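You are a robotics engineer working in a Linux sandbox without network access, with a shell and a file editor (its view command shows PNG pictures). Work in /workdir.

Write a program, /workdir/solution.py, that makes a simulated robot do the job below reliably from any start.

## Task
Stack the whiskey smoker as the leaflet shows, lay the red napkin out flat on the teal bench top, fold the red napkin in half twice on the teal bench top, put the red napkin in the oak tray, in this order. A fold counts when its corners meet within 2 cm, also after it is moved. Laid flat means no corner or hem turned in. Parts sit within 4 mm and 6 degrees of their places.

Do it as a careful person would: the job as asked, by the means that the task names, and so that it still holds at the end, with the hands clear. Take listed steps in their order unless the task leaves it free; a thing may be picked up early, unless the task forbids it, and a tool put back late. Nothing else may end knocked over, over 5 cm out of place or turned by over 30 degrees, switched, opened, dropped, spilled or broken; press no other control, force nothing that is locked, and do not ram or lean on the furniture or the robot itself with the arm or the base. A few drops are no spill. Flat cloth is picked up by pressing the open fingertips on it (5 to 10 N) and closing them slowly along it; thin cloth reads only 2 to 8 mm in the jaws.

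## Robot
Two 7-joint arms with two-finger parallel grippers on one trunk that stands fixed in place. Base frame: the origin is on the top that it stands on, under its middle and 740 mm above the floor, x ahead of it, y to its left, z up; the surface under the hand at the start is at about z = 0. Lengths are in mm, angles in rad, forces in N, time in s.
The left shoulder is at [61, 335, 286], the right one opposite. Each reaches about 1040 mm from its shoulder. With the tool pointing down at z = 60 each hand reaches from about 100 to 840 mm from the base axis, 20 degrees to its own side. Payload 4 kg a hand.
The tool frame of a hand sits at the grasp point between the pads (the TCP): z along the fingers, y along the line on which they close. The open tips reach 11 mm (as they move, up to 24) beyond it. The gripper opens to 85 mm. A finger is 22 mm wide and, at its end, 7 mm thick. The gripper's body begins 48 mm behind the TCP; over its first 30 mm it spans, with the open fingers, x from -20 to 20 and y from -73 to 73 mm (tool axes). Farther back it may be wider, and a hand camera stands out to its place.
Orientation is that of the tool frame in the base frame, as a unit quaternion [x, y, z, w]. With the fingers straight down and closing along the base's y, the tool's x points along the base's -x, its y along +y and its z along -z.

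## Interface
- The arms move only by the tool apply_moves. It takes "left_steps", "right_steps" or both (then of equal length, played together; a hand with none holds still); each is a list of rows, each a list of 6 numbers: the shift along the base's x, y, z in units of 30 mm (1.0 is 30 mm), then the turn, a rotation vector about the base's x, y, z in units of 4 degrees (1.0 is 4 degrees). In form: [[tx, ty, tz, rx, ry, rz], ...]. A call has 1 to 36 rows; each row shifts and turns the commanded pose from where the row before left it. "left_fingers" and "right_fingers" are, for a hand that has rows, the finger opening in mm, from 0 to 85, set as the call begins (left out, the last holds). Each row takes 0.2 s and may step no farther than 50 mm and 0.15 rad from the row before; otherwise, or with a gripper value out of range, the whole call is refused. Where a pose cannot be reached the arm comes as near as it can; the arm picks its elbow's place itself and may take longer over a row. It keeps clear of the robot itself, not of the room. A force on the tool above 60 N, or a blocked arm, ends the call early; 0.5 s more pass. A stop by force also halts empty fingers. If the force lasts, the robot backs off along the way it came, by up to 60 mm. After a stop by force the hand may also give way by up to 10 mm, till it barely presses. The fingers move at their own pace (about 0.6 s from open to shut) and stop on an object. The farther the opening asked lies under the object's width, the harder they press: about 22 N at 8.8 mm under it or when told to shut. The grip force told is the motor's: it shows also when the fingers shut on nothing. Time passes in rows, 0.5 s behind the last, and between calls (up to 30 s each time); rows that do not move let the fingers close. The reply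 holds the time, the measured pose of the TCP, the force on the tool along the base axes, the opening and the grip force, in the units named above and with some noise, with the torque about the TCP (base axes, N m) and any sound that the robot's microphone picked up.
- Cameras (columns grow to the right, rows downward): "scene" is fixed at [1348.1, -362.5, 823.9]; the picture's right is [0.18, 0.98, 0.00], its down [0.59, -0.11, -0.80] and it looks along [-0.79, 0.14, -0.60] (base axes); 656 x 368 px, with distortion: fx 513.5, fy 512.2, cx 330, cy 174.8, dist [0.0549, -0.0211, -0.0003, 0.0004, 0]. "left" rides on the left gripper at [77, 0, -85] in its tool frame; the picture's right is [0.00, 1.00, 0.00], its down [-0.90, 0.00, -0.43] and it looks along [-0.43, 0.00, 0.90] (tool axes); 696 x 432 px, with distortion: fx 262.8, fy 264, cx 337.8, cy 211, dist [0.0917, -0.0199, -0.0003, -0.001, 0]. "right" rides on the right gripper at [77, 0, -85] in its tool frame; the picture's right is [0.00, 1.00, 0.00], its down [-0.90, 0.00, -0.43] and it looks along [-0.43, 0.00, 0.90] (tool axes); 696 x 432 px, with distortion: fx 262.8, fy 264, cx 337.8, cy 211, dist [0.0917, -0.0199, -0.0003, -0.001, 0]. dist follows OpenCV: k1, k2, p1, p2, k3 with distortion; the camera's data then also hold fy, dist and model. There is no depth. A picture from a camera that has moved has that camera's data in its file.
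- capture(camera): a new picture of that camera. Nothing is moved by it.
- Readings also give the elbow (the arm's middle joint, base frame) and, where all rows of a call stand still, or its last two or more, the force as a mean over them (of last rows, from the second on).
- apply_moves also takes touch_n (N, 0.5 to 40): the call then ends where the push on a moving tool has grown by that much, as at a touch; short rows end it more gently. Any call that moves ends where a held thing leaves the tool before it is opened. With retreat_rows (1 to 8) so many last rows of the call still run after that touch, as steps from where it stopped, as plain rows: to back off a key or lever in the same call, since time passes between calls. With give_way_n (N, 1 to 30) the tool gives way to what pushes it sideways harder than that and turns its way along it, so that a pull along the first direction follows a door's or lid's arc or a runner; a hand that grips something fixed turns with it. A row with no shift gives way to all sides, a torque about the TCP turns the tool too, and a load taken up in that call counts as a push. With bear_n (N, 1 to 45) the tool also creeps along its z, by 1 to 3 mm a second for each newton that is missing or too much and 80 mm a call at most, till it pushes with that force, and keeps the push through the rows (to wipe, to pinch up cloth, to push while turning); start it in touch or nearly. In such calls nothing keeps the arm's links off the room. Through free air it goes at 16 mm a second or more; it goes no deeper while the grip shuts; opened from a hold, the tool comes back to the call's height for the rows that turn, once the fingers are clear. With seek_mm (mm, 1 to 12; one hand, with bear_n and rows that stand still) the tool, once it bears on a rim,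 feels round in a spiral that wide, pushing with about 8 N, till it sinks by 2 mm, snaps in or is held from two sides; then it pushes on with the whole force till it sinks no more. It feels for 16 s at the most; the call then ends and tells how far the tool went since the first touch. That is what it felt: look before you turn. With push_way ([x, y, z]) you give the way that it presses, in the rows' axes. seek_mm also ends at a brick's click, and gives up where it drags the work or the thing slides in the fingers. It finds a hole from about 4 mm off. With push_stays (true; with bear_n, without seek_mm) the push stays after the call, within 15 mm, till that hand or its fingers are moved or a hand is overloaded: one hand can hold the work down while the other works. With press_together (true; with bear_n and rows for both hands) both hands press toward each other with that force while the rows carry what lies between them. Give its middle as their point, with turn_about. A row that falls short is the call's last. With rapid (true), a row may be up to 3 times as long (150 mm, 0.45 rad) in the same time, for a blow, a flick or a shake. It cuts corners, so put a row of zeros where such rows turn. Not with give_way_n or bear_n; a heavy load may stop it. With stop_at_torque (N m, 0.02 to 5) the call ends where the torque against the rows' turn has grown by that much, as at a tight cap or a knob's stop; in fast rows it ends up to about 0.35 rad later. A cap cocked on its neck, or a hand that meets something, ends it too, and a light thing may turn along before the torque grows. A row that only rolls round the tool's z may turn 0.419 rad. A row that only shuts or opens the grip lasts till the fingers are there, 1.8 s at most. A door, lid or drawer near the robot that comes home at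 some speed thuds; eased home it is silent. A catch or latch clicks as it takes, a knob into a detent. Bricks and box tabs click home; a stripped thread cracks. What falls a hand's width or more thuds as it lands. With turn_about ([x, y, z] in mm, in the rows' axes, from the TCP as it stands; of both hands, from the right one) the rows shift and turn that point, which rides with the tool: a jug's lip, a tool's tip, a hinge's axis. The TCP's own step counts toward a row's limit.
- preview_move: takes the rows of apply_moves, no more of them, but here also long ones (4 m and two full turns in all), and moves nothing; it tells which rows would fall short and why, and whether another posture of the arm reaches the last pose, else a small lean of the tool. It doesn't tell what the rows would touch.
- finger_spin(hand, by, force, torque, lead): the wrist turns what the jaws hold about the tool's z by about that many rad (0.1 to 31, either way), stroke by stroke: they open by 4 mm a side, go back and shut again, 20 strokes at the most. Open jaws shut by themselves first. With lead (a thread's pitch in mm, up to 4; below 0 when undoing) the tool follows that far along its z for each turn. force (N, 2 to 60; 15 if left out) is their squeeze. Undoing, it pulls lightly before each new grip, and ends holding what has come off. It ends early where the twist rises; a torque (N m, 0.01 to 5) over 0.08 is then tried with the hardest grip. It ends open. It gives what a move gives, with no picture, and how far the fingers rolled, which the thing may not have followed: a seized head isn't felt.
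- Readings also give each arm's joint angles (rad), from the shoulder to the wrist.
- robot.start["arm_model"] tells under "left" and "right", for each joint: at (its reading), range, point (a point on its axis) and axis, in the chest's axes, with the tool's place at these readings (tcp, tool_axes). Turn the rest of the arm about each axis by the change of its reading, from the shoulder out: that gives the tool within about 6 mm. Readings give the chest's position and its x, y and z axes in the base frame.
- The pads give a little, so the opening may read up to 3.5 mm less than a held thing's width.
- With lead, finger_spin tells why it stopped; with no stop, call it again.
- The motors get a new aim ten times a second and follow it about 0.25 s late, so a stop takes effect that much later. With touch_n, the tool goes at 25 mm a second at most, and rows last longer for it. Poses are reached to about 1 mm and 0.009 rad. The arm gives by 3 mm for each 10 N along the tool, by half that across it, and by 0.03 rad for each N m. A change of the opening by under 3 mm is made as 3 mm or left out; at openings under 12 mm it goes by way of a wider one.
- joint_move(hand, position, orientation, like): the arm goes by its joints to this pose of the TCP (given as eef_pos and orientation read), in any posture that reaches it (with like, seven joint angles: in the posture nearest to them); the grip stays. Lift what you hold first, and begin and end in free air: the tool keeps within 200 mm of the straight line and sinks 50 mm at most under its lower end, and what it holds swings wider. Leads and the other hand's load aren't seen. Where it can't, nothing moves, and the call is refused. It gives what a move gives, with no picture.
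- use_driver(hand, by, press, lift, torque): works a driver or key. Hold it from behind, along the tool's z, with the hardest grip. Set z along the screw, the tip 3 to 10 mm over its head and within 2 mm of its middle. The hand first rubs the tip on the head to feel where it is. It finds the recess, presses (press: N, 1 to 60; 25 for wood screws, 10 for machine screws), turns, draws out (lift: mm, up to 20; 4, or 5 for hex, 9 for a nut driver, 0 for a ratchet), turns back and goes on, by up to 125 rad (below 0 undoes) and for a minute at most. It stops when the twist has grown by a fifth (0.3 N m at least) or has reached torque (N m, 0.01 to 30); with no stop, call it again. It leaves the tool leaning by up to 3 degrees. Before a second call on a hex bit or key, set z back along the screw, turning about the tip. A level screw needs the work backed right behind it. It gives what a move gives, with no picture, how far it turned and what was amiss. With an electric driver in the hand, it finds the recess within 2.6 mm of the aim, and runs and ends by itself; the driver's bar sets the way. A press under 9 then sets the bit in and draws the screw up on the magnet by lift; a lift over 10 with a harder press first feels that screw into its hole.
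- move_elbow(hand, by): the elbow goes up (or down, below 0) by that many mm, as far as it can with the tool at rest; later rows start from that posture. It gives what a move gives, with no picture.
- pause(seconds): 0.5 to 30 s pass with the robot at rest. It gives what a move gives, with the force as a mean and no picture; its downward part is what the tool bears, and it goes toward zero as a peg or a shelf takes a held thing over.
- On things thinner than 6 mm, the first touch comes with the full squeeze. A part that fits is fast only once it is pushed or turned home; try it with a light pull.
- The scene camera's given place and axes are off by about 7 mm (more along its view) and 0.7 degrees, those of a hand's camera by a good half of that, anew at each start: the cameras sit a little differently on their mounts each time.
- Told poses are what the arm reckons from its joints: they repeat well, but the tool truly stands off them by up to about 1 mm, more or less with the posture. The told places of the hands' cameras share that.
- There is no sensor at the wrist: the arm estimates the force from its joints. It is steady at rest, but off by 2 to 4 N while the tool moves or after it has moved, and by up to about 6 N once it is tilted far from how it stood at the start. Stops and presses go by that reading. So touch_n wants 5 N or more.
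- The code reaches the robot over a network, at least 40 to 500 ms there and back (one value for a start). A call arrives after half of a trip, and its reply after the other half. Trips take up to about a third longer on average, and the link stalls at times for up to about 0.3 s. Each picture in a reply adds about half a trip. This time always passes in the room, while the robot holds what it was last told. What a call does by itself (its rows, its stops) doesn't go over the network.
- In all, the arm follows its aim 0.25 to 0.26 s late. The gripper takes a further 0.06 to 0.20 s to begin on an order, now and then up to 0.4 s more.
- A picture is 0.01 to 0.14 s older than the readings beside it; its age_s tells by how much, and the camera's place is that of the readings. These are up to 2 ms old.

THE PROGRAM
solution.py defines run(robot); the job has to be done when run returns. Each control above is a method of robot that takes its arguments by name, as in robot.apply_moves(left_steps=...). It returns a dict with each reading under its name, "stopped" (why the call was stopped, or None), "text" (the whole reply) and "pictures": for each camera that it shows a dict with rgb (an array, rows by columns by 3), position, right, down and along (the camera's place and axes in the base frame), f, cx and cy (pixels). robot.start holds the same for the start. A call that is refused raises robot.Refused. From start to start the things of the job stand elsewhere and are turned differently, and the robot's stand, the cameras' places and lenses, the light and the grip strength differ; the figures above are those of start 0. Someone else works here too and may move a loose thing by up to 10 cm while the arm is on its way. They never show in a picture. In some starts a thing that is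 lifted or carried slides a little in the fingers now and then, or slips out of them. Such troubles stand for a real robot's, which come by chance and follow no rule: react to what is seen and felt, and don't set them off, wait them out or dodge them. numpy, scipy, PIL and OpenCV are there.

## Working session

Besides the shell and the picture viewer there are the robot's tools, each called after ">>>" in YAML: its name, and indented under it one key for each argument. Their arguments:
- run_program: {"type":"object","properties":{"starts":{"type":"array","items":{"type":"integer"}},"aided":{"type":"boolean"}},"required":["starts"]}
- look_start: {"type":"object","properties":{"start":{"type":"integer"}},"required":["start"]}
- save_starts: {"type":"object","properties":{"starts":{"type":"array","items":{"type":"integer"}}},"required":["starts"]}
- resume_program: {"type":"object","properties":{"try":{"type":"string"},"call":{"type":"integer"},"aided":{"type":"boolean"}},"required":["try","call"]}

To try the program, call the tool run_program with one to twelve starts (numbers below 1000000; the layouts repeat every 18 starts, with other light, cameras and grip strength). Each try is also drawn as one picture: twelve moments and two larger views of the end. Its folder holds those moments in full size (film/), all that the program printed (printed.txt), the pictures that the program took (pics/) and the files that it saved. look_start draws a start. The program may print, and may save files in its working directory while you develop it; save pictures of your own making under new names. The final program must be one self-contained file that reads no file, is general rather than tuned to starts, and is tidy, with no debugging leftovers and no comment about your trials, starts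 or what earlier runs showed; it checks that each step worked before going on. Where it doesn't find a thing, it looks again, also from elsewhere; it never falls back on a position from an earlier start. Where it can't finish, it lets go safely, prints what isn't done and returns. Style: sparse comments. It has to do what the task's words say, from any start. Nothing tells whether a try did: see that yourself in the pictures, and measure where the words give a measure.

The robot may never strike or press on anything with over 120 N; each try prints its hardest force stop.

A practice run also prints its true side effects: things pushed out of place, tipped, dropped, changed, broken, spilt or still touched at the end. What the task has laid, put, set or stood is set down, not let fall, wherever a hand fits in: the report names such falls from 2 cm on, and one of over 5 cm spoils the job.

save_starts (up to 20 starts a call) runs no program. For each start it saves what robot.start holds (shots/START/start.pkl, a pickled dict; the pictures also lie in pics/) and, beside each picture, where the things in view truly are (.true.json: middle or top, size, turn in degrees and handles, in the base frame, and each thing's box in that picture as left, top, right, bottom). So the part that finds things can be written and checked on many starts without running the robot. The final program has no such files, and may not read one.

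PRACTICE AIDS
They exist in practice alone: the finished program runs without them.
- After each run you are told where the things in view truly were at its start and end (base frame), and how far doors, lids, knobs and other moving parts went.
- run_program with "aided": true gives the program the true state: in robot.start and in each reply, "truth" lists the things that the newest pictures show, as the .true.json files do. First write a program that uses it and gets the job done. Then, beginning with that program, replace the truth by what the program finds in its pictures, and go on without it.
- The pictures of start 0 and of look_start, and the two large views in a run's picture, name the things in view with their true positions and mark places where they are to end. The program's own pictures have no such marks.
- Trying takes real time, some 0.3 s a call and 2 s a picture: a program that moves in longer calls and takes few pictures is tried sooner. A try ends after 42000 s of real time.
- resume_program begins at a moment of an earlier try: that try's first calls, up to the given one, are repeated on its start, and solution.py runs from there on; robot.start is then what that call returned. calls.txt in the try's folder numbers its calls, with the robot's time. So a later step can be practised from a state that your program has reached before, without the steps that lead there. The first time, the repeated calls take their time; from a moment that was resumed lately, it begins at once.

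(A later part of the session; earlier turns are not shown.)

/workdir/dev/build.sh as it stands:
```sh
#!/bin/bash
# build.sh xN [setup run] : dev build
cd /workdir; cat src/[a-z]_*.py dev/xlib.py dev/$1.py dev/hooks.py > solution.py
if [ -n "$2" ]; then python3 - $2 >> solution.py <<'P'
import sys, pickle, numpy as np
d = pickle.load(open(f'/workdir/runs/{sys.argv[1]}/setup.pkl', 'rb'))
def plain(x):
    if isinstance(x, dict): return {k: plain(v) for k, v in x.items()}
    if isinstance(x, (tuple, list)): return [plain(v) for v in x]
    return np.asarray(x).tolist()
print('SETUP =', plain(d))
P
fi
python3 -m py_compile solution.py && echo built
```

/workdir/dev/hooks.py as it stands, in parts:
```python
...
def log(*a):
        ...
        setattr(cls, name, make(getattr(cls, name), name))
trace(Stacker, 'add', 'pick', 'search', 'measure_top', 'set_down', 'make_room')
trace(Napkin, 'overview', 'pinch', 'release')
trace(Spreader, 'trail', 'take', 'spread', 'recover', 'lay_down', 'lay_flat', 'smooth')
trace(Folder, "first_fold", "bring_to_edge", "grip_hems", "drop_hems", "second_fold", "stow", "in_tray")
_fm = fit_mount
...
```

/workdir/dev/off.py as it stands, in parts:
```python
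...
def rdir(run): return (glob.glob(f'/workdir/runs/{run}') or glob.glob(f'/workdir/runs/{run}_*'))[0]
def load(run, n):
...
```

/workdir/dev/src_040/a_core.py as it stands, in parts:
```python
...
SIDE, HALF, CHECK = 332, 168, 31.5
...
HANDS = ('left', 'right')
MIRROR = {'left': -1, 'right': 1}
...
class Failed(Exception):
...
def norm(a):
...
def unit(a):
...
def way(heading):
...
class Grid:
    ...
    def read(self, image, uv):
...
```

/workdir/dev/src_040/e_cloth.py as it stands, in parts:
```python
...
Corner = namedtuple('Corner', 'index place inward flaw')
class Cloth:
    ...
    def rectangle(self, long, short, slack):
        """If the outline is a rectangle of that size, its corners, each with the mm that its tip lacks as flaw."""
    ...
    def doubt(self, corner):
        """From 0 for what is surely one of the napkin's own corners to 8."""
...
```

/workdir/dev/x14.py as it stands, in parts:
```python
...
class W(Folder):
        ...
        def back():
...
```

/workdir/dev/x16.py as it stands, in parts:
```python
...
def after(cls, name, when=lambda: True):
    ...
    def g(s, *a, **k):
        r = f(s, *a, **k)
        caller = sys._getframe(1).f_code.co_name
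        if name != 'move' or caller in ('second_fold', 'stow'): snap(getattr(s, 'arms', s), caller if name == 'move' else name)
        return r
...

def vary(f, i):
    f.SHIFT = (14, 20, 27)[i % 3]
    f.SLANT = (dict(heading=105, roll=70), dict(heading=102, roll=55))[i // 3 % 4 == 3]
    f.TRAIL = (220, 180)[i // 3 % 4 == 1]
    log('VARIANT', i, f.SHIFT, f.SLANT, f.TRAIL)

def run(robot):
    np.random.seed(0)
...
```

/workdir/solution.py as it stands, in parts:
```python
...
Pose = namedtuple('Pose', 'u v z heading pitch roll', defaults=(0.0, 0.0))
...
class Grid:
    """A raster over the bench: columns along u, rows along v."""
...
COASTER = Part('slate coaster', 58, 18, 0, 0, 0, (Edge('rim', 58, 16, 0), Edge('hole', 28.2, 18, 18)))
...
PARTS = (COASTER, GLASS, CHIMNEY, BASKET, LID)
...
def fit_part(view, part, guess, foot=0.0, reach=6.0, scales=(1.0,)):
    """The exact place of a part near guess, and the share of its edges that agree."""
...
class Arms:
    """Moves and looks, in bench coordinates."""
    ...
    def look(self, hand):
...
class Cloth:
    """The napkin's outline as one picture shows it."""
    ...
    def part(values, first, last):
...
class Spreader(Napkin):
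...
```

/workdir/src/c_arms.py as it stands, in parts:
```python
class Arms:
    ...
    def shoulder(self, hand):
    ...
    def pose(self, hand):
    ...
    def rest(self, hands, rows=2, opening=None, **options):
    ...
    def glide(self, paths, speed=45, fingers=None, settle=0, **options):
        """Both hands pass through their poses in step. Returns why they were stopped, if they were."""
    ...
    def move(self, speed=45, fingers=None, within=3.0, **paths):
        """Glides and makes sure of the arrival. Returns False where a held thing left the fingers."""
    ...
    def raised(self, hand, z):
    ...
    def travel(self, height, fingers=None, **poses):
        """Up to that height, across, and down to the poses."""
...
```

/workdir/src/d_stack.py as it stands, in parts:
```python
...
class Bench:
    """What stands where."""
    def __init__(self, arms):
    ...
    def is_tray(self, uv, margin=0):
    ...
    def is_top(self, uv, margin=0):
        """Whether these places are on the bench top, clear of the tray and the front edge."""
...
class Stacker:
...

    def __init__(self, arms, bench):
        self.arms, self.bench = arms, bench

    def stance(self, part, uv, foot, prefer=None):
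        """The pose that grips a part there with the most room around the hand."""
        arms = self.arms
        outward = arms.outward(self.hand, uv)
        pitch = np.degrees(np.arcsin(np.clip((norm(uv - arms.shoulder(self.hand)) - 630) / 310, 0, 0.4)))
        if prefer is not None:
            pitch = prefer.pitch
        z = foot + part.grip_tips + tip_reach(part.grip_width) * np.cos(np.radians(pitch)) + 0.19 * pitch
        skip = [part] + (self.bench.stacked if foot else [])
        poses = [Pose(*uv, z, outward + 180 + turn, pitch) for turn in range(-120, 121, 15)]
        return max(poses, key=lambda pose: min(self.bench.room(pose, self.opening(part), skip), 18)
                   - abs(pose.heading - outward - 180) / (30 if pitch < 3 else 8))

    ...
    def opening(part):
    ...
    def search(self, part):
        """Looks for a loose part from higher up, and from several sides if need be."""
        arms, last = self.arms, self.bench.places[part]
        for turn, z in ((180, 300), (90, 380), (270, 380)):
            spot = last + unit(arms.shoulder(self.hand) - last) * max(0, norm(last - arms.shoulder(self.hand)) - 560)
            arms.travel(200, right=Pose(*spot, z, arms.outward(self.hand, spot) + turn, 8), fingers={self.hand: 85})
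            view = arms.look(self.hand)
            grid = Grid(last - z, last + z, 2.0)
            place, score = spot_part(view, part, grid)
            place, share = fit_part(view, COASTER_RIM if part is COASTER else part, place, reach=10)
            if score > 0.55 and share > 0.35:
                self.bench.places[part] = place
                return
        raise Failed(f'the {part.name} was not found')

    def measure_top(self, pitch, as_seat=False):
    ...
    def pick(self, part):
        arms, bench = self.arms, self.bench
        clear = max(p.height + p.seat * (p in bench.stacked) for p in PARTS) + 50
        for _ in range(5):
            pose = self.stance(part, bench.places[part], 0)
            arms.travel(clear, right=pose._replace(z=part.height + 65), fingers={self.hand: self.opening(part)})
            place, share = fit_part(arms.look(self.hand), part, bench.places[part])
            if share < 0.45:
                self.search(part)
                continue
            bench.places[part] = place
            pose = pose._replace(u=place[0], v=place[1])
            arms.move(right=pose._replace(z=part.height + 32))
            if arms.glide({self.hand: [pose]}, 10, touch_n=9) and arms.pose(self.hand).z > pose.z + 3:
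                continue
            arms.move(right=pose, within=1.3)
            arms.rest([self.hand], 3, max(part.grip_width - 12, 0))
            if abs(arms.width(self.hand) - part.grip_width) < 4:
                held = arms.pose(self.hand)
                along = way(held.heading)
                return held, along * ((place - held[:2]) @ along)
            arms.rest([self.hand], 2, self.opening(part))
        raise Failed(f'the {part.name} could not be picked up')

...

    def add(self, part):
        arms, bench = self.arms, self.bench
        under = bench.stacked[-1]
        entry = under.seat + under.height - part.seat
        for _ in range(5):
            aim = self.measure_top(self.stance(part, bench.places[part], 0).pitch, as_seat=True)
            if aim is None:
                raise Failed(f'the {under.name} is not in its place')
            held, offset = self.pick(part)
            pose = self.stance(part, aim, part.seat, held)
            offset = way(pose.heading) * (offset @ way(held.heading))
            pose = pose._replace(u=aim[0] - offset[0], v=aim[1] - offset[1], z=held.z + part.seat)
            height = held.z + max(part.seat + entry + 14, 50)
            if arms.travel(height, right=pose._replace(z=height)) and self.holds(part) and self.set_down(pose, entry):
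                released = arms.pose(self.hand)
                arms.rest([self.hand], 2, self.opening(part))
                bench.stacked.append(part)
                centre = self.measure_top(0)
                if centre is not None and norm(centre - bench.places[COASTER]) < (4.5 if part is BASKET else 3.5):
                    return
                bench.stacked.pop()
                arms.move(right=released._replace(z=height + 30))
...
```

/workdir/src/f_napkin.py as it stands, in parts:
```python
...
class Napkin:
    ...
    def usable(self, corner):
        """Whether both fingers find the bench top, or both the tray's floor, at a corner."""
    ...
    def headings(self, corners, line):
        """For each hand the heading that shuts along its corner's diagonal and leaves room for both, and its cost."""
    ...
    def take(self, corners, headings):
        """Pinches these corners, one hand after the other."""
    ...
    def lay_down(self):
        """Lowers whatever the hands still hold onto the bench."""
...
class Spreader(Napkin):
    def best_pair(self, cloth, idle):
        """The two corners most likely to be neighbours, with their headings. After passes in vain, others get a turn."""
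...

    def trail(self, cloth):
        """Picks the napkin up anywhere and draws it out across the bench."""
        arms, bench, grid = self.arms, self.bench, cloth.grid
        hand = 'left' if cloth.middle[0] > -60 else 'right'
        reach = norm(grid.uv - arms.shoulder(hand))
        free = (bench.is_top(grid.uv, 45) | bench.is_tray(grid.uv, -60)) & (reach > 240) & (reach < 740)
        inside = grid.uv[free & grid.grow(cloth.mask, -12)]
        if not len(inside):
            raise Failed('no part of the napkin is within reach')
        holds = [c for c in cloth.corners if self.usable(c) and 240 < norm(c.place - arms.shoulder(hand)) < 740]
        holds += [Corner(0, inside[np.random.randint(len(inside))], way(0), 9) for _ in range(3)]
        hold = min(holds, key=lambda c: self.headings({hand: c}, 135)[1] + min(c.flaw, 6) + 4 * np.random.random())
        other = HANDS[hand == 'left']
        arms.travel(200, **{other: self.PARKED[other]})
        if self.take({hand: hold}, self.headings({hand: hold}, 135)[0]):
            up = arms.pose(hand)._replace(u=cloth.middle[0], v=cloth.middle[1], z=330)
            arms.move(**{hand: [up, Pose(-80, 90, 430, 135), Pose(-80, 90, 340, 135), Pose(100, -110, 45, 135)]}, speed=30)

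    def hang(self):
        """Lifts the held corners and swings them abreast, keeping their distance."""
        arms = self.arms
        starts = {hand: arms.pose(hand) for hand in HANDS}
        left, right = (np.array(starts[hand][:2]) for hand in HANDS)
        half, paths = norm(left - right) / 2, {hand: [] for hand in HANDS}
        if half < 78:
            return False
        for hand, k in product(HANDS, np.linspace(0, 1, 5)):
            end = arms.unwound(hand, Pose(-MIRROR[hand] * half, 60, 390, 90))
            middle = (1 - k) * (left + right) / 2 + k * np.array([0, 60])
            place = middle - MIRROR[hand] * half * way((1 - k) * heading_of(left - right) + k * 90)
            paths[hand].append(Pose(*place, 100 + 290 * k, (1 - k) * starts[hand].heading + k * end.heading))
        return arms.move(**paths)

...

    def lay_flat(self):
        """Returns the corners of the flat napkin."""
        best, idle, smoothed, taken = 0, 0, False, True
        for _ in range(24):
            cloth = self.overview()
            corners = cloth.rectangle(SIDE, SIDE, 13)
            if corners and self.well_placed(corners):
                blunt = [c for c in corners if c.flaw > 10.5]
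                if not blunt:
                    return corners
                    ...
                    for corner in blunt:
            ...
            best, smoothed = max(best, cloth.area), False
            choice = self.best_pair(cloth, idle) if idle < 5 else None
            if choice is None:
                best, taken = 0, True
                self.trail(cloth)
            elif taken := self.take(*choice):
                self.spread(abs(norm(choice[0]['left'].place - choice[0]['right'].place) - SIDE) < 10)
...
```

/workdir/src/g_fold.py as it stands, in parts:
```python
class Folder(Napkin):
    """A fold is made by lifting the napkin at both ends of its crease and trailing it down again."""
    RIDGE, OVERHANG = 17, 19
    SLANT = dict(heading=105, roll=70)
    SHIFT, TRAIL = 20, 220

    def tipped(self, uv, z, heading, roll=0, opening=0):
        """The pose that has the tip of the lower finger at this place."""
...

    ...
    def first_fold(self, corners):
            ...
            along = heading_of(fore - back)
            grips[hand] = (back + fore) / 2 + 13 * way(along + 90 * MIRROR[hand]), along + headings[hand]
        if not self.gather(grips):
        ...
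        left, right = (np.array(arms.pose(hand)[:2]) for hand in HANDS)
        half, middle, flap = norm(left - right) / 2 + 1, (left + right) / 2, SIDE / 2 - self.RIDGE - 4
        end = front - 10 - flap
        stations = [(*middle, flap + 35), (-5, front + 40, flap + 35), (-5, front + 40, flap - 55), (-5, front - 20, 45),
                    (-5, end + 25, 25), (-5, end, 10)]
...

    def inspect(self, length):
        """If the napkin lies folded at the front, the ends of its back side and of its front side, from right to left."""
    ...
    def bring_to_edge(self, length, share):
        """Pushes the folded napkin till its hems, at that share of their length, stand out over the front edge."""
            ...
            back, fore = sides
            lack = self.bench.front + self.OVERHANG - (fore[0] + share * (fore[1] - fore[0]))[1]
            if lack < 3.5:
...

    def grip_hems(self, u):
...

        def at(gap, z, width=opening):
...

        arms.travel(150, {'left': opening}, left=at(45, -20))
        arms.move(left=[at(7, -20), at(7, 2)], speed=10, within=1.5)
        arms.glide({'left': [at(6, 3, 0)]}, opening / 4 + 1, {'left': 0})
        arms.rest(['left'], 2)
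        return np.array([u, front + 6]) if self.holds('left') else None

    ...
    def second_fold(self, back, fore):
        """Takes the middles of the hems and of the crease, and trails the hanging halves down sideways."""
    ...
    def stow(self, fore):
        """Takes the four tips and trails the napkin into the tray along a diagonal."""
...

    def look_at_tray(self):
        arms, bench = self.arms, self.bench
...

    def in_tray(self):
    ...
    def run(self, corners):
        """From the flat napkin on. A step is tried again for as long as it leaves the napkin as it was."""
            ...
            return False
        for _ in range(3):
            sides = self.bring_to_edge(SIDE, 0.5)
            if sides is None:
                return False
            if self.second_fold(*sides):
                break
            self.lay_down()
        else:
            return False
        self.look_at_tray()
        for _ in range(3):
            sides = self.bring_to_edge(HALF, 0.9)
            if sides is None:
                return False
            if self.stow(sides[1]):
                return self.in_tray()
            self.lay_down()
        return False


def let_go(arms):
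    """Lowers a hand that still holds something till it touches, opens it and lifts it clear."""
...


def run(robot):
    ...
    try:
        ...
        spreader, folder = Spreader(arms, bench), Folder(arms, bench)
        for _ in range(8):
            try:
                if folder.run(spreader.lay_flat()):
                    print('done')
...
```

View /workdir/view/a.png

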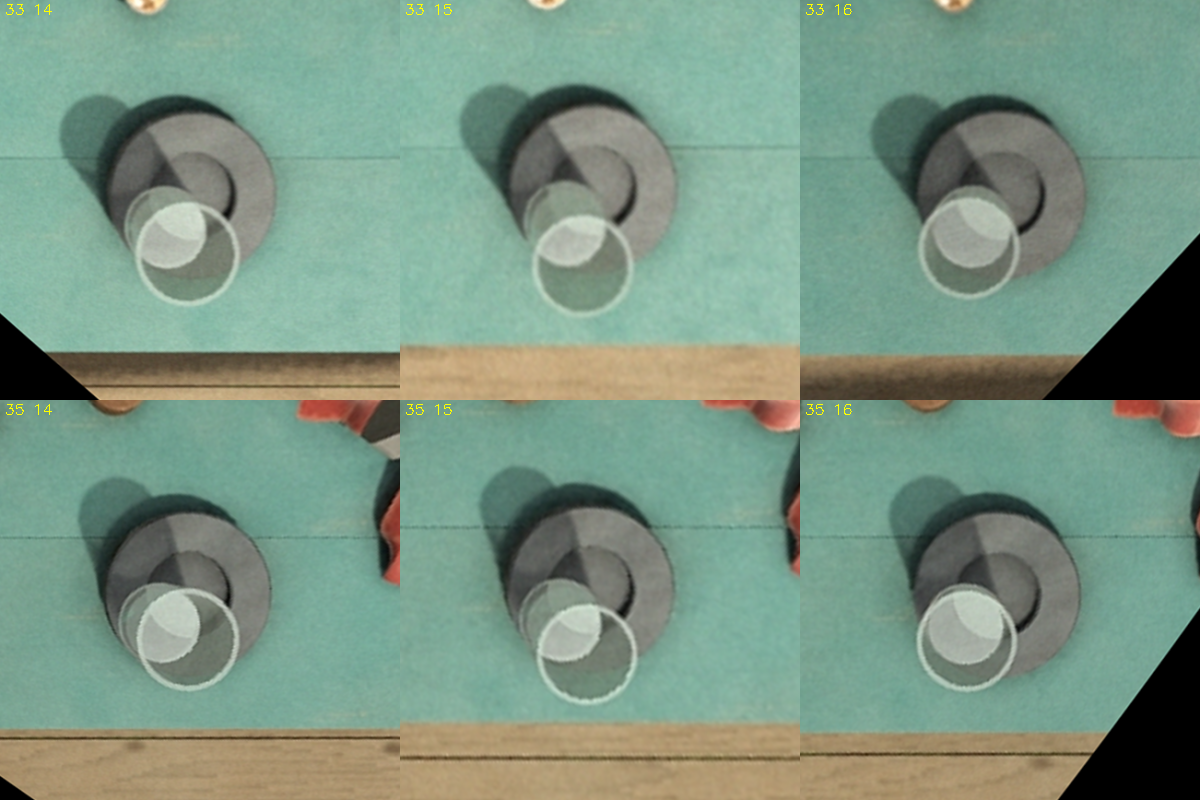

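```bash
cd /workdir; wc -l dev/x*.py; cat dev/x13.py dev/x14.py dev/x15.py | cut -c1-220 | head -190
```

```text
   11 dev/x1.py
   33 dev/x10.py
   12 dev/x11.py
   14 dev/x12.py
   11 dev/x13.py
  205 dev/x14.py
   19 dev/x15.py
   53 dev/x16.py
   17 dev/x2.py
   26 dev/x3.py
   27 dev/x4.py
   21 dev/x5.py
   46 dev/x6.py
   50 dev/x7.py
   27 dev/x8.py
   68 dev/x9.py
    7 dev/xlib.py
  647 total
def run(robot):
    arms, bench = restore(robot); n = Folder(arms, bench)
    out = {'left': unit(np.array([1., 1])), 'right': unit(np.array([-1., 1]))}
    start = {h: arms.pose(h) for h in HANDS}
    def st(L, tag, w=0):
        arms.glide({h: [Pose(*(start[h][:2] + out[h] * a), 1 + z + TIPS, *start[h][3:]) for a, z in L] for h in HANDS}, 14, {h: w for h in HANDS}); tips(arms, tag)
    st([(0, 2), (0, -1.5)], 'down')
    arms.play({h: [arms.row(*out[h] * 8, -0.2)] * 2 for h in HANDS}, {h: 32 for h in HANDS}); tips(arms, 'open')
    st([(16, 45)], 'up', 32); tips(arms, 'up', 'left')
    st([(9, 45), (9, 44), (9, 43), (9, -2), (9, -2.5), (9, 9)], 'press1')
    st([(19, 9), (19, -2), (19, -2.5), (19, 9), (5, 50)], 'press2'); tips(arms, 'end', 'left')
_rect = Cloth.rectangle
def _r(s, *a):
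    k = _rect(s, *a); log('box', a, k and [(np.round(c.place).tolist(), round(c.flaw)) for c in k]); return k
Cloth.rectangle = _r

class W(Folder):
    def tipped(self, uv, z, heading, pitch=0, roll=0):
        pose, frame = Pose(*uv, z, heading, pitch, roll), self.arms.frame
        return Pose(*(pose[:3] - frame.rotation(pose).apply([0, 0, TIPS]) @ frame.axes.T), heading, pitch, roll)

    def side(self, hand, a, b):
        cloth = Cloth(self.arms.look(hand), self.bench, (a + b) / 2, 230)
        out = []
        for p in (a, b):
            near = [c for c in cloth.corners if norm(c.place - p) < 30]
            q = cloth.hems(min(near, key=lambda c: norm(c.place - p)).index, 20, 70)[0] if near else p
            out.append(q if norm(q - p) < 15 else p)
        log('side', a, b, '->', *out)
        return out

    def press(self, hand, place, heading, opening):
        pose = Pose(*place, tip_reach(opening) + 4, heading)
        self.arms.move(**{hand: [pose._replace(z=pose.z + 25), pose]}, speed=30, within=1.5)
        self.arms.rest([hand], 2, bear_n=8)

    def gather(self, hands, opening):
        arms = self.arms; rise = TIPS - tip_reach(opening)
        arms.play({h: [arms.row(0, 0, rise / 2)] * 2 + [arms.row(0, 0, 1)] for h in hands}, {h: 4 for h in hands})
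        arms.play({h: [arms.row(0, 0, 1), arms.row(0, 0, 0)] for h in hands}, {h: 0 for h in hands})

    def edge(self, hand, u):
        view = self.arms.look(hand)
        try:
            t = view.truth if hasattr(view, 'truth') else {x['name']: x for x in self.arms.robot.truth}
            t = t['teal bench top']; y = np.radians(t['yaw']); f = self.arms.frame
            e = [f.from_base(np.array(t['top']) + 350 * np.array([np.sin(y), -np.cos(y), 0]) + s * np.array([np.cos(y), np.sin(y), 0])) for s in (-400, 400)]
            self.true_front = np.interp(u, [e[0][0], e[1][0]], [e[0][1], e[1][1]])
        except KeyError:
            self.true_front = getattr(self, 'true_front', self.bench.front + 1)
        log('edge', self.true_front)
        return self.true_front

    def faces(self, u, front, roll, opening=44):
        arms = self.arms; r = np.radians(roll)
        axis, shut = np.array([-np.sin(r), -np.cos(r)]), np.array([-np.cos(r), np.sin(r)])
        def at(v, z, w): return Pose(u, *(np.array([front + v, z]) - axis * tip_reach(w) + shut * w / 2), 90, 0, roll)
        low = 7 - opening * np.sin(r)
        arms.move(left=[at(45, 40, opening), at(45, low, opening)], fingers={'left': opening}, speed=30)
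        tips(arms, 'low', 'left')
        arms.move(left=[at(4, low, opening), at(4, 2, opening)], speed=10)
        tips(arms, 'scooped', 'left')
        arms.glide({'left': [at(2, 3, 0)]}, opening / 4 + 1, {'left': 0})
        arms.rest(['left'], 2)
        tips(arms, 'faces', 'left')
        return np.array([u, front + 2])

    def wipe(self, holds, flap, end, speed=30, last=10):
        """holds: hand -> (u, heading, pitch, roll)"""
        front = self.bench.front
        return self.arms.move(speed=speed, **{h: [self.tipped((u, v), z, *att) for v, z in (
            (front + 40, flap + 35), (front + 40, flap - 55), (front - 20, 45), (end + 25, 25), (end, last))] for h, (u, *att) in holds.items()})

    def first(self, k, overhang, opening, style):
        arms, front = self.arms, self.bench.front
        heads = {'left': 90, 'right': 270}
        ends = {h: sorted(sorted((c.place for c in k), key=lambda p: MIRROR[h] * p[0])[:2], key=lambda p: p[1]) for h in HANDS}
        def grip(h):
            a, b = ends[h]; inward = way(heading_of(b - a) + 90 * MIRROR[h])
            return (a + b) / 2 + 12 * inward + unit(b - a) * 1.5, heading_of(b - a) + heads[h]
        arms.travel(190, {h: opening for h in HANDS}, **{h: Pose(*grip(h)[0], 140, grip(h)[1]) for h in HANDS})
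        for h in HANDS: ends[h] = self.side(h, *ends[h])
        tips(arms, 'flat')
        for h in HANDS: self.press(h, *grip(h), opening)
        self.gather(HANDS, opening)
        at = {h: np.array(arms.pose(h)[:2]) for h in HANDS}
        tips(arms, 'pinched %s' % np.round([at['left'], at['right']], 1).tolist(), 'left')
        if not all(map(self.holds, HANDS)): return False
        half = norm(at['left'] - at['right']) / 2 + 1; flap = 167 - opening / 2
        mid = (at['left'] + at['right']) / 2
        if not arms.move(speed=30, **{h: self.tipped((mid[0] - MIRROR[h] * half, mid[1]), flap + 35, heads[h]) for h in HANDS}): return False
        tips(arms, 'hung'); arms.look_scene()
        end = front + overhang - flap + 4
        if not self.wipe({h: (-15 - MIRROR[h] * half, heads[h], 0, 0) for h in HANDS}, flap, end): return False
        tips(arms, 'laid')
        if style == 0:
            self.release(HANDS)
        else:
            self.release_tips({h: np.array([0, -1.]) for h in HANDS}, 1)
        return True

    def second(self, k, shift, roll):
        arms, front = self.arms, self.bench.front
        k = sorted((c.place for c in k), key=lambda p: p[1]); crease, hem = sorted(k[:2], key=lambda p: p[0]), sorted(k[2:], key=lambda p: p[0])
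        u = (hem[0][0] + hem[1][0]) / 2
        opening = 34
        def back():
            a, b = crease
            return (a + b) / 2 + way(heading_of(b - a) - 90) * 14 - unit(b - a) * 2, heading_of(b - a) + 90
        arms.travel(190, {'left': 44, 'right': opening}, left=Pose(u + 200, front - 10, 200, 90), right=Pose(*back()[0], 140, back()[1]))
        crease = self.side('right', *crease)
        arms.move(right=Pose(*back()[0] - [0, 120], 200, 180), left=Pose(u, front - 10, 200, 90))
        edge = self.edge('left', u)
        C = tips(arms, 'strip', 'left'); u = C[:, 0].mean() - shift
        arms.move(left=self.tipped((u, front + 45), 120, 90, 0, roll))
        tip = self.faces(u, edge, roll)
        if not self.holds('left'): return False
        arms.move(right=Pose(*back()[0], 70, back()[1]))
        self.press('right', *back(), opening); self.gather(['right'], opening)
        at = np.array(arms.pose('right')[:2])
        tips(arms, 'pinched2 %s' % np.round([tip, at], 1).tolist())
        if not self.holds('right'): return False
        half, mid, line = norm(tip - at) / 2 + 1, (tip + at) / 2, heading_of(tip - at); flap = 152
        def both(middle, z, line): return {'left': self.tipped(middle + half * way(line), z, line + 90, 0, roll), 'right': self.tipped(middle - half * way(line), z, line + 180, 10)}
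        path = [both(mid, 40, line), both(mid - [0, 20], flap + 50, line)]
        if not arms.move(speed=25, **{h: [p[h] for p in path] for h in HANDS}): return False
        tips(arms, 'hung2'); arms.look_scene()
        path = [both(np.array([0, 110 + 100 * t]), flap + 50, line + (90 - line) * t) for t in np.linspace(0.2, 1, 5)]
        if not arms.move(speed=25, **{h: [p[h] for p in path] for h in HANDS}): return False
        end = front - 12 - flap + 4
        if not self.wipe({'left': (half, 180, 0, roll), 'right': (-half, 270, 10, 0)}, flap, end, 25, 13): return False
        tips(arms, 'laid2'); arms.look('left'); arms.look_scene()
        arms.rest(HANDS, 2, 16)
        arms.move(speed=15, left=[self.tipped((half + 25, end), 18, 180, 0, roll), self.tipped((half + 40, end), 90, 180, 0, roll)], right=arms.raised('right', 110))
        return True

    def push(self, k, overhang):
        arms = self.arms
        k = sorted((c.place for c in k), key=lambda p: p[1]); back = (k[0] + k[1]) / 2; T = max(k[2:], key=lambda p: p[0])
        z = tip_reach(85) + 0.3
        arms.travel(190, {'left': 85}, left=Pose(back[0], back[1] - 28, 90, 180), right=self.PARKED['right'])
        go = self.bench.front + overhang - T[1]
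        arms.move(left=Pose(back[0], back[1] - 28, z, 180), speed=15, within=1.5)
        arms.move(left=[Pose(back[0], back[1] - 11 + go, z, 180), Pose(back[0], back[1] - 18 + go, z, 180), Pose(back[0], back[1] - 20 + go, 150, 180)], speed=12)
        tips(arms, 'pushed %.0f' % go, 'left')

    def carry_off(self, style, roll):
        arms, front = self.arms, self.bench.front
        C = tips(arms, 'before', 'left')
        arms.travel(150, {'left': 44}, left=Pose(C[:, 0].mean(), front - 10, 150, 90))
        edge = self.edge('left', C[:, 0].mean())
        u = np.median(C[:, 0]) - 12
        arms.move(left=self.tipped((u, front + 45), 100, 90, 0, roll))
        tip = self.faces(u, edge, roll)
        if not self.holds('left'): return False
        centre = self.bench.tray.mean(0)
        if style < 2:
            d = way(315)
            if not arms.move(left=[self.tipped(tip - [50, 50], 150, 90, 0, roll), self.tipped(tip - [60, 80], 270, 90, 0, roll)], speed=25): return False
            tips(arms, 'hung3', 'left'); arms.look_scene()
            st = ((-100, 270), (-100, 240), (-40, 215), (30, 140), (85, 60), (112, 18)) if style == 0 else ((-185, 270), (-185, 232), (-130, 222), (-40, 170), (40, 100), (90, 50), (112, 18))
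            path = [self.tipped(centre + a * d, z, 0, 0, roll if z > 70 else 22) for a, z in st]
            if not arms.move(left=path[:2], speed=30): return False
            arms.look_scene()
            if not arms.move(left=path[2:], speed=22): return False
            out, att = way(270), (0, 0, 22)
        else:
            d = way(135)
            path = [self.tipped(tip + [10, -15], 70, 100, 0, 30), self.tipped((140, 150), 100, 150, 0, 15), self.tipped(centre - 100 * d, 100, 180, 0, 0)]
            if not arms.move(left=path, speed=20): return False
            arms.look_scene()
            path = [self.tipped(centre + a * d, z, 180, 0, 0) for a, z in ((0, 90), (80, 45), (108, 18))]
            if not arms.move(left=path, speed=20, within=8): return False
            out, att = way(90), (180, 0, 0)
        tips(arms, 'laid3', 'left')
        p = arms.pose('left')
        arms.rest(['left'], 2, 16)
        arms.move(left=[p._replace(u=p.u + 10 * out[0], z=p.z + 8), p._replace(u=p.u + 12 * out[0], z=120)], speed=15, within=8)
        arms.move(left=Pose(centre[0] - 90, centre[1], 250, 90, -5), fingers={'left': 85})
        tips(arms, 'stowed', 'left'); arms.look_scene()
        return True

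def _scene(s):
    p = s.robot.capture(camera='scene')['pictures']['scene']; _n[0] += 1
    cv2.imwrite('scene%03d.png' % _n[0], p['rgb'][..., ::-1])
Arms.look_scene = _scene

def loose(cloth):
    cloth.whole = True
    return _rect(cloth, 200, 200, 999)
```

```bash
cd /workdir; tail -32 dev/x14.py | cut -c1-200 | tail -22; for r in runs/038* runs/039* runs/040*; do grep -q "RES.*\(pinched2\|pushed\|stowed\)" $r/log.txt && { echo == $r; grep "RES" $r/log.txt | grep "strip\|faces\|laid2\|fold2\|pushed\|before\|laid3\|stowed\|hung2" | cut -c1-130; }; done | head -90
```

```text
    i = VARIANT(robot)
    log('VARIANT', i); print('variant', i)
    Stacker(arms, bench).run(); save_setup(arms, bench); log('STACKED call', _count[0])
    s, w = Spreader(arms, bench), W(arms, bench)
    _ov = s.overview
    def ov():
        if arms.state['time'] > 400: raise Failed('dev time limit')
        return _ov()
    s.overview = ov
    hang = i % 4 == 3
    while True:
        k = s.lay_flat(); log('FLAT call', _count[0])
        if w.first(k, -45 if hang else 25, (36, 30, 44)[i % 3], i // 6): break
        log('first failed'); s.lay_down()
    c = w.overview(); log('FOLD1 call', _count[0]); c.rectangle(SIDE, HALF, 15); k = loose(c)
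    ok = w.fold(FOLDS[1], k) if hang else w.second(k, (10, 14, 17)[i % 4], (40, 48)[i // 6])
    log('second', bool(ok))
    if not ok: w.lay_down()
    c = w.overview(); log('FOLD2 call', _count[0]); c.rectangle(HALF, HALF, 15); k = loose(c)
    if c.area > 0.36 * SIDE ** 2: return
    w.push(k, 22)
    log('carry', w.carry_off(i % 3, 40))
== runs/040_start11
RES pushed 59 [[80, 209, -2], [76, 189, 2], [78, 180, 7], [113, 164, 10]] top 29.0 v 57
RES before [[80, 209, -2], [76, 189, 2], [78, 180, 7], [113, 164, 10]] top 29.0 v 58
RES faces [[78, 204, 18], [76, 195, 8], [79, 185, 3], [113, 170, 9]] top 29.0 v 62
RES laid3 [[397, -118, 33], [399, -112, 21], [403, -112, 8], [383, -136, 16]] top 33.0 v 64
RES stowed [[435, -116, 14], [413, -110, 13], [408, -111, 12], [383, -136, 16]] top 30.0 v 65
== runs/040_start8
RES strip [[-178, 197, -29], [147, 191, -29], [152, 201, -31], [-170, 198, -29]] top 5.0 v 43
RES faces [[-177, 197, -30], [144, 191, -29], [146, 199, -32], [-161, 197, -31]] top 14.0 v 46
RES hung2 [[-72, 128, 12], [21, 122, 17], [1, 199, 64], [-47, 197, 82]] top 218.0 v 48
RES laid2 [[-52, 225, 4], [34, 203, 14], [126, 122, 1], [96, 167, 1]] top 29.0 v 50
RES pushed 60 [[-46, 239, -33], [37, 228, -27], [141, 180, 1], [101, 208, -18]] top 29.0 v 55
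RES before [[-46, 239, -33], [37, 228, -27], [141, 180, 1], [101, 208, -18]] top 29.0 v 56
RES faces [[-44, 238, -37], [35, 228, -30], [140, 184, 1], [91, 215, 3]] top 30.0 v 60
RES laid3 [[292, 124, 20], [97, 76, 7], [180, 67, 14], [391, -138, 20]] top 53.0 v 62
RES stowed [[292, 124, 20], [97, 76, 7], [180, 67, 13], [384, -141, 22]] top 49.0 v 63
```

```bash
cd /workdir; cp -r src dev/src_042; python3 - <<'E'
import re
p='src/f_napkin.py'; s=open(p).read()
s=s.replace("if half < 78:","if half < 71:")
old=s[s.index("    def trail(self, cloth):"):s.index("        other = HANDS[hand == 'left']\n        arms.travel(200, **{other")]
new='''    def trail(self, cloth, folded):
        """Picks the napkin up at one place and draws it out across the bench. Of a folded one it takes the top layer."""
        arms, bench, grid = self.arms, self.bench, cloth.grid
        hand = 'left' if cloth.middle[0] > -60 else 'right'
        reach = norm(grid.uv - arms.shoulder(hand))
        free = (bench.is_top(grid.uv, 20) | bench.is_tray(grid.uv, -60)) & ~(bench.is_tray(grid.uv, 45) & bench.is_top(grid.uv))
        depth = ndimage.distance_transform_edt(cloth.mask) * grid.step * (free & (reach > 240) & (reach < 740))
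        if depth.max() < 10:
            raise Failed('no part of the napkin is within reach')
        inside = grid.uv[depth > min(30, 0.8 * depth.max())]
        if folded and cloth.corners:
            own = min(cloth.corners, key=lambda c: cloth.doubt(c) + 2 * np.random.random())
            holds = [Corner(0, inside[norm(inside - own.place).argmin()], way(heading), 9) for heading in (0, 90)]
        else:
            holds = [c for c in cloth.corners if self.usable(c) and 240 < norm(c.place - arms.shoulder(hand)) < 740]
            holds += [Corner(0, inside[np.random.randint(len(inside))], way(0), 9) for _ in range(3)]
        hold = min(holds, key=lambda c: self.headings({hand: c}, 135)[1] + min(c.flaw, 6) + 4 * np.random.random())
'''
s=s.replace(old,new)
s=s.replace('''            choice = self.best_pair(cloth, idle) if idle < 5 else None
            if choice is None:
                best, taken = 0, True
                self.trail(cloth)
''','''            folded = folded and cloth.area < 0.62 * SIDE ** 2 or any(cloth.rectangle(n, HALF, 20) for n in (SIDE, HALF))
            choice = self.best_pair(cloth, idle) if idle < 5 and not folded else None
            if choice is None:
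                self.trail(cloth, folded)
                best, taken, folded = 0, True, False
''')
s=s.replace("    def lay_flat(self):","    def lay_flat(self, folded=False):")
open(p,'w').write(s)
E
grep -n "def pinch" -A12 src/f_napkin.py | head -30
```

```text
74:    def pinch(self, hand, corner, heading):
75-        """From just above a corner, looks at it once more and pinches it."""
76-        arms = self.arms
77-        for attempt in range(3):
78-            cloth = Cloth(arms.look(hand), self.bench, corner.place, 120)
79-            near = [c for c in cloth.corners if norm(c.place - corner.place) < 35 and c.inward @ corner.inward > 0.5]
80-            if near:
81-                found = min(near, key=lambda c: norm(c.place - corner.place) + 3 * min(c.flaw, 5))
82-                if found.flaw > 2.5 > corner.flaw:
83-                    found = found._replace(inward=corner.inward)
84-                heading -= np.clip(np.degrees(np.arcsin(cross(corner.inward, found.inward))), -15, 15)
85-                corner = found
86-            elif cloth.grid.read(cloth.mask, corner.place + 18 * corner.inward) < 0.5:
```

```bash
cd /workdir; python3 - <<'E'
p='src/f_napkin.py'; s=open(p).read()
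old=s[s.index("        if folded and cloth.corners:"):s.index("        other = HANDS[hand == 'left']\n        arms.travel(200, **{other")]
new='''        if folded:
            holds = [c._replace(place=inside[norm(inside - c.place).argmin()], flaw=3 + cloth.doubt(c)) for c in cloth.corners]
        else:
            holds = [c._replace(flaw=min(c.flaw, 6)) for c in cloth.corners if 240 < norm(c.place - arms.shoulder(hand)) < 740]
        holds = [c for c in holds if self.usable(c)]
        holds += [Corner(0, inside[np.random.randint(len(inside))], way(180), 6 + 4 * folded) for _ in range(3)]
        hold = min(holds, key=lambda c: self.headings({hand: c}, 135)[1] + c.flaw + 4 * np.random.random())
'''
s=s.replace(old,new)
open(p,'w').write(s)

p='src/g_fold.py'; s=open(p).read()
s=s.replace("RIDGE, OVERHANG = 17, 19\n    SLANT = dict(heading=105, roll=70)\n    SHIFT, TRAIL = 20, 220","RIDGE, OVERHANG = 17, 16\n    SLANT = dict(heading=100, roll=70)\n    SHIFT, TRAIL, PUSH = 20, 220, True")
s=s.replace("grips[hand] = (back + fore) / 2 + 13 * way(along + 90 * MIRROR[hand]), along + headings[hand]",
 "grips[hand] = (back + fore) / 2 + 2.5 * way(along) + 13 * way(along + 90 * MIRROR[hand]), along + headings[hand]")
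s=s.replace("""SIDE / 2 - self.RIDGE - 4
        end = front - 10 - flap
        stations = [(*middle, flap + 35), (-5, front + 40, flap + 35), (-5, front + 40, flap - 55), (-5, front - 20, 45),""",
"""SIDE / 2 - self.RIDGE
        end = front + self.OVERHANG - flap
        stations = [(*middle, flap + 30), (-5, front + 40, flap + 30), (-5, front + 40, flap - 60), (-5, front - 20, 45),""")
s=s.replace("lack = self.bench.front + self.OVERHANG - (fore","lack = self.bench.front + self.OVERHANG + 3 - (fore")
s=s.replace("""        arms.move(left=[at(7, -20), at(7, 2)], speed=10, within=1.5)
        arms.glide({'left': [at(6, 3, 0)]}, opening / 4 + 1, {'left': 0})""","""        arms.move(left=[at(5, -20), at(5, 2)], speed=10, within=1.5)
        arms.glide({'left': [at(4, 3, 0)]}, opening / 4 + 1, {'left': 0})""")
s=s.replace("np.array([u, front + 6])","np.array([u, front + 4])")
s=s.replace("""    def look_at_tray(self):""","""    def stow_pinched(self, back, fore):
        arms, centre, ahead = self.arms, self.bench.tray.mean(0), way(135)
        corner = Corner(0, fore[1], unit(back[0] - fore[1]), 0)
        self.usable = lambda c: True
        if not self.take({'left': corner}, {'left': 320}):
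            return False
        tips = np.array(arms.pose('left')[:2])
        path = [self.tipped(tips + (5, 5), 50, 330), self.tipped((max(tips[0], 120) + 30, tips[1] - 20), 100, 370)]
        path += [self.tipped(centre + along * ahead, z, 405) for along, z in ((-100, 100), (0, 90), (80, 45), (100, 18))]
        if not arms.move(left=path, speed=20, within=8):
            return False
        arms.rest(['left'], 2, 20)
        arms.move(left=arms.raised('left', 120), speed=15, within=8)
        return True

    def look_at_tray(self):""")
old=s[s.index("        for _ in range(3):\n            sides = self.bring_to_edge(SIDE, 0.5)"):s.index("def let_go")]
new='''        for _ in range(3):
            sides = self.inspect(SIDE)
            if sides is None:
                return False
            if self.second_fold(*sides):
                break
            self.lay_down()
        else:
            return False
        self.look_at_tray()
        for _ in range(3):
            sides = self.bring_to_edge(HALF, 0.9) if self.PUSH else self.inspect(HALF)
            if sides is None:
                return False
            if self.stow(sides[1]) if self.PUSH else self.stow_pinched(*sides):
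                return self.in_tray()
            self.lay_down()
        return False


'''
s=s.replace(old,new)
s=s.replace("        for _ in range(8):\n            try:\n                if folder.run(spreader.lay_flat()):","        for attempt in range(8):\n            try:\n                if folder.run(spreader.lay_flat(attempt > 0)):")
open(p,'w').write(s)
E
```

```text
(no output)
```

```bash
cd /workdir; python3 - <<'E'
p='src/d_stack.py'; s=open(p).read()
def rep(a,b):
    global s
    assert s.count(a)==1, a
    s=s.replace(a,b)
rep("""    def __init__(self, arms, bench):
        self.arms, self.bench = arms, bench

    def stance""","""    def __init__(self, arms, bench):
        self.arms, self.bench = arms, bench
        self.feet = dict.fromkeys(PARTS, 0)

    def stance""")
rep("skip = [part] + (self.bench.stacked if foot else [])","skip = [part] + [p for p in self.bench.stacked if p.seat + p.height < foot + 15]")
rep("""                self.bench.places[part] = place
                return
        raise Failed(f'the {part.name} was not found')
""","""                self.bench.places[part], self.feet[part] = place, 0
                return
        if part is COASTER or not self.search_stack(part):
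            raise Failed(f'the {part.name} was not found')

    def search_stack(self, part):
        \"\"\"Looks from two sides for a part that has landed on the coaster or the stack.\"\"\"
        arms, bench = self.arms, self.bench
        at, under, views, best = bench.places[COASTER], bench.stacked[-1], [], 0.45
        for turn in (130, 230):
            arms.travel(200, right=Pose(*at, part.seat + 170, arms.outward(self.hand, at) + turn))
            views.append(arms.look(self.hand))
        guesses = Grid(at - 84, at + 85, 14.0).uv.reshape(-1, 2)
        for foot in {0, 9, COASTER.height, part.seat, under.seat + under.height}:
            for guess in guesses[norm(guesses - at) < (90 if foot <= COASTER.height else 30)]:
                place, share = fit_part(views[0], part, guess, foot, reach=9)
                if share > best:
                    again, agreed = fit_part(views[1], part, place, foot)
                    score = min(share, agreed) - norm(again - place) / 20
                    if score > best:
                        bench.places[part], self.feet[part], best = again, foot, score
        return best > 0.45
""")
rep("""            pose = self.stance(part, bench.places[part], 0)
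            arms.travel(clear, right=pose._replace(z=part.height + 65), fingers={self.hand: self.opening(part)})
            place, share = fit_part(arms.look(self.hand), part, bench.places[part])
""","""            foot = self.feet[part]
            pose = self.stance(part, bench.places[part], foot)
            arms.travel(clear, right=pose._replace(z=foot + part.height + 65), fingers={self.hand: self.opening(part)})
            place, share = fit_part(arms.look(self.hand), part, bench.places[part], foot)
""")
rep("arms.move(right=pose._replace(z=part.height + 32))","arms.move(right=pose._replace(z=foot + part.height + 32))")
rep("""            if aim is None:
                raise Failed(f'the {under.name} is not in its place')
            held, offset = self.pick(part)
            pose = self.stance(part, aim, part.seat, held)
            offset = way(pose.heading) * (offset @ way(held.heading))
            pose = pose._replace(u=aim[0] - offset[0], v=aim[1] - offset[1], z=held.z + part.seat)
            height = held.z + max(part.seat + entry + 14, 50)
""","""            if aim is None and not self.feet[part]:
                raise Failed(f'the {under.name} is not in its place')
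            held, offset = self.pick(part)
            pose = self.stance(part, bench.places[COASTER] if aim is None else aim, part.seat, held)
            offset = way(pose.heading) * (offset @ way(held.heading))
            pose = Pose(*(pose[:2] - offset), held.z - self.feet[part] + part.seat, *pose[3:])
            height = held.z - self.feet[part] + self.tallest_on_way(part) + 13
""")
rep("""    def add(self, part):""","""    def tallest_on_way(self, part):
        bench = self.bench
        line = np.linspace(bench.places[part], bench.places[COASTER], 20)
        loose = [p.height for p in PARTS[len(bench.stacked) + 1:] if norm(line - bench.places[p]).min() < p.radius + 55]
        return max(loose + [p.seat + p.height for p in bench.stacked])

    def add(self, part):""")
open(p,'w').write(s)

p='dev/x16.py'; s=open(p).read()
s=s[:s.index("def vary")]+'''def vary(f, i):
    f.SHIFT = (14, 20, 27)[i % 3]
    f.SLANT = (dict(heading=100, roll=70), dict(heading=100, roll=55))[i // 3 % 4 == 3]
    f.TRAIL = (220, 180)[i // 3 % 4 == 1]
    f.PUSH = i % 2 == 0
    log('VARIANT', i, f.SHIFT, f.SLANT['roll'], f.TRAIL, int(f.PUSH))
'''+s[s.index("\ndef run"):]
s=s.replace("k = s.lay_flat();","k = s.lay_flat(again); again = True;").replace("    try:\n        while True:","    again = False\n    try:\n        while True:")
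s=s.replace("caller in ('second_fold', 'stow')","caller in ('second_fold', 'stow', 'stow_pinched')")
open('dev/x17.py','w').write(s)
p='dev/hooks.py'; s=open(p).read()
s=s.replace('"stow", "in_tray"','"stow", "stow_pinched", "in_tray"').replace("'search', 'measure_top'","'search', 'search_stack', 'measure_top'")
open(p,'w').write(s)
E
dev/build.sh x17; python3 -m pyflakes solution.py 2>/dev/null | head; cd dev; python3 - <<'E'
from off import *
# offline check of trail's choice on a strip and search_stack maths
class A:
    frame=None
    def shoulder(s,h): return np.array({'left':(528,23),'right':(55,-452)}[h],float)
    outward=Arms.outward; unwound=Arms.unwound; can_head=Arms.can_head
    def travel(s,*a,**k): pass
import pickle
for run,n in (('042_start24',37),('042_start26',40),('042_start31',48),('042_start24',25)):
    v=load(run,n); S=pickle.load(open(rdir(run)+'/setup.pkl','rb'))
    a=A(); a.frame=v.frame; b=Bench(a); b.places={p:np.array(S['places'][p.name]) for p in PARTS}; b.front,b.tray,b.back=S['front'],S['tray'],np.array(S['back']); b.stacked=list(PARTS)
    s=Spreader(a,b); s.take=lambda c,h: print(run,[(k,np.round(x.place),np.round(x.inward,1),round(x.flaw,1)) for k,x in c.items()],h)
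    cl=Cloth(v,b)
    for f in (True,True,False): s.trail(cl,f)
E
```

```text
built
042_start24 [('left', array([-141.,  158.]), array([ 0.7, -0.7]), np.float64(3.7))] {'left': np.float64(70.93480793607957)}
042_start24 [('left', array([-139.,   51.]), array([0.7, 0.7]), np.float64(3.3))] {'left': np.float64(134.47997988916043)}
042_start24 [('left', array([-168.,   21.]), array([0.7, 0.7]), np.float64(0.5))] {'left': np.float64(134.47997988916046)}
042_start26 [('left', array([-30.,  19.]), array([-0.1, -1. ]), np.float64(3.9))] {'left': np.float64(94.28325713667004)}
042_start26 [('left', array([-30.,  19.]), array([-0.1, -1. ]), np.float64(3.9))] {'left': np.float64(94.28325713667004)}
042_start26 [('left', array([-27.,  61.]), array([-0.1, -1. ]), np.float64(0.4))] {'left': np.float64(94.28325713667004)}
042_start31 [('left', array([143., -52.]), array([-1. ,  0.3]), np.float64(5.3))] {'left': np.float64(196.98966009789174)}
042_start31 [('left', array([-58., 153.]), array([ 0.9, -0.4]), np.float64(4.9))] {'left': np.float64(203.1828444944049)}
042_start31 [('left', array([-97., 170.]), array([ 0.9, -0.4]), np.float64(1.8))] {'left': np.float64(203.1828444944049)}
042_start24 [('left', array([-22.,  61.]), array([ 0.8, -0.6]), np.float64(5.8))] {'left': np.float64(194.21458151135155)}
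042_start24 [('left', array([50., 73.]), array([-0.4, -0.9]), np.float64(8.3))] {'left': np.float64(116.1101538906025)}
042_start24 [('left', array([148.,  19.]), array([-1. , -0.2]), np.float64(3.3))] {'left': np.float64(170.86338206391775)}
```

```bash
cd /workdir; python3 - <<'E'
p='src/f_napkin.py'; s=open(p).read()
a="holds = [c._replace(place=inside[norm(inside - c.place).argmin()], flaw=3 + cloth.doubt(c)) for c in cloth.corners]"
assert a in s
s=s.replace(a,"holds = [c._replace(place=inside[norm(inside - c.place).argmin()], flaw=6 - c.place @ (0.02, 0.03))\n                     for c in cloth.corners]")
open(p,'w').write(s)
E
dev/build.sh x17
```

```text
built
```

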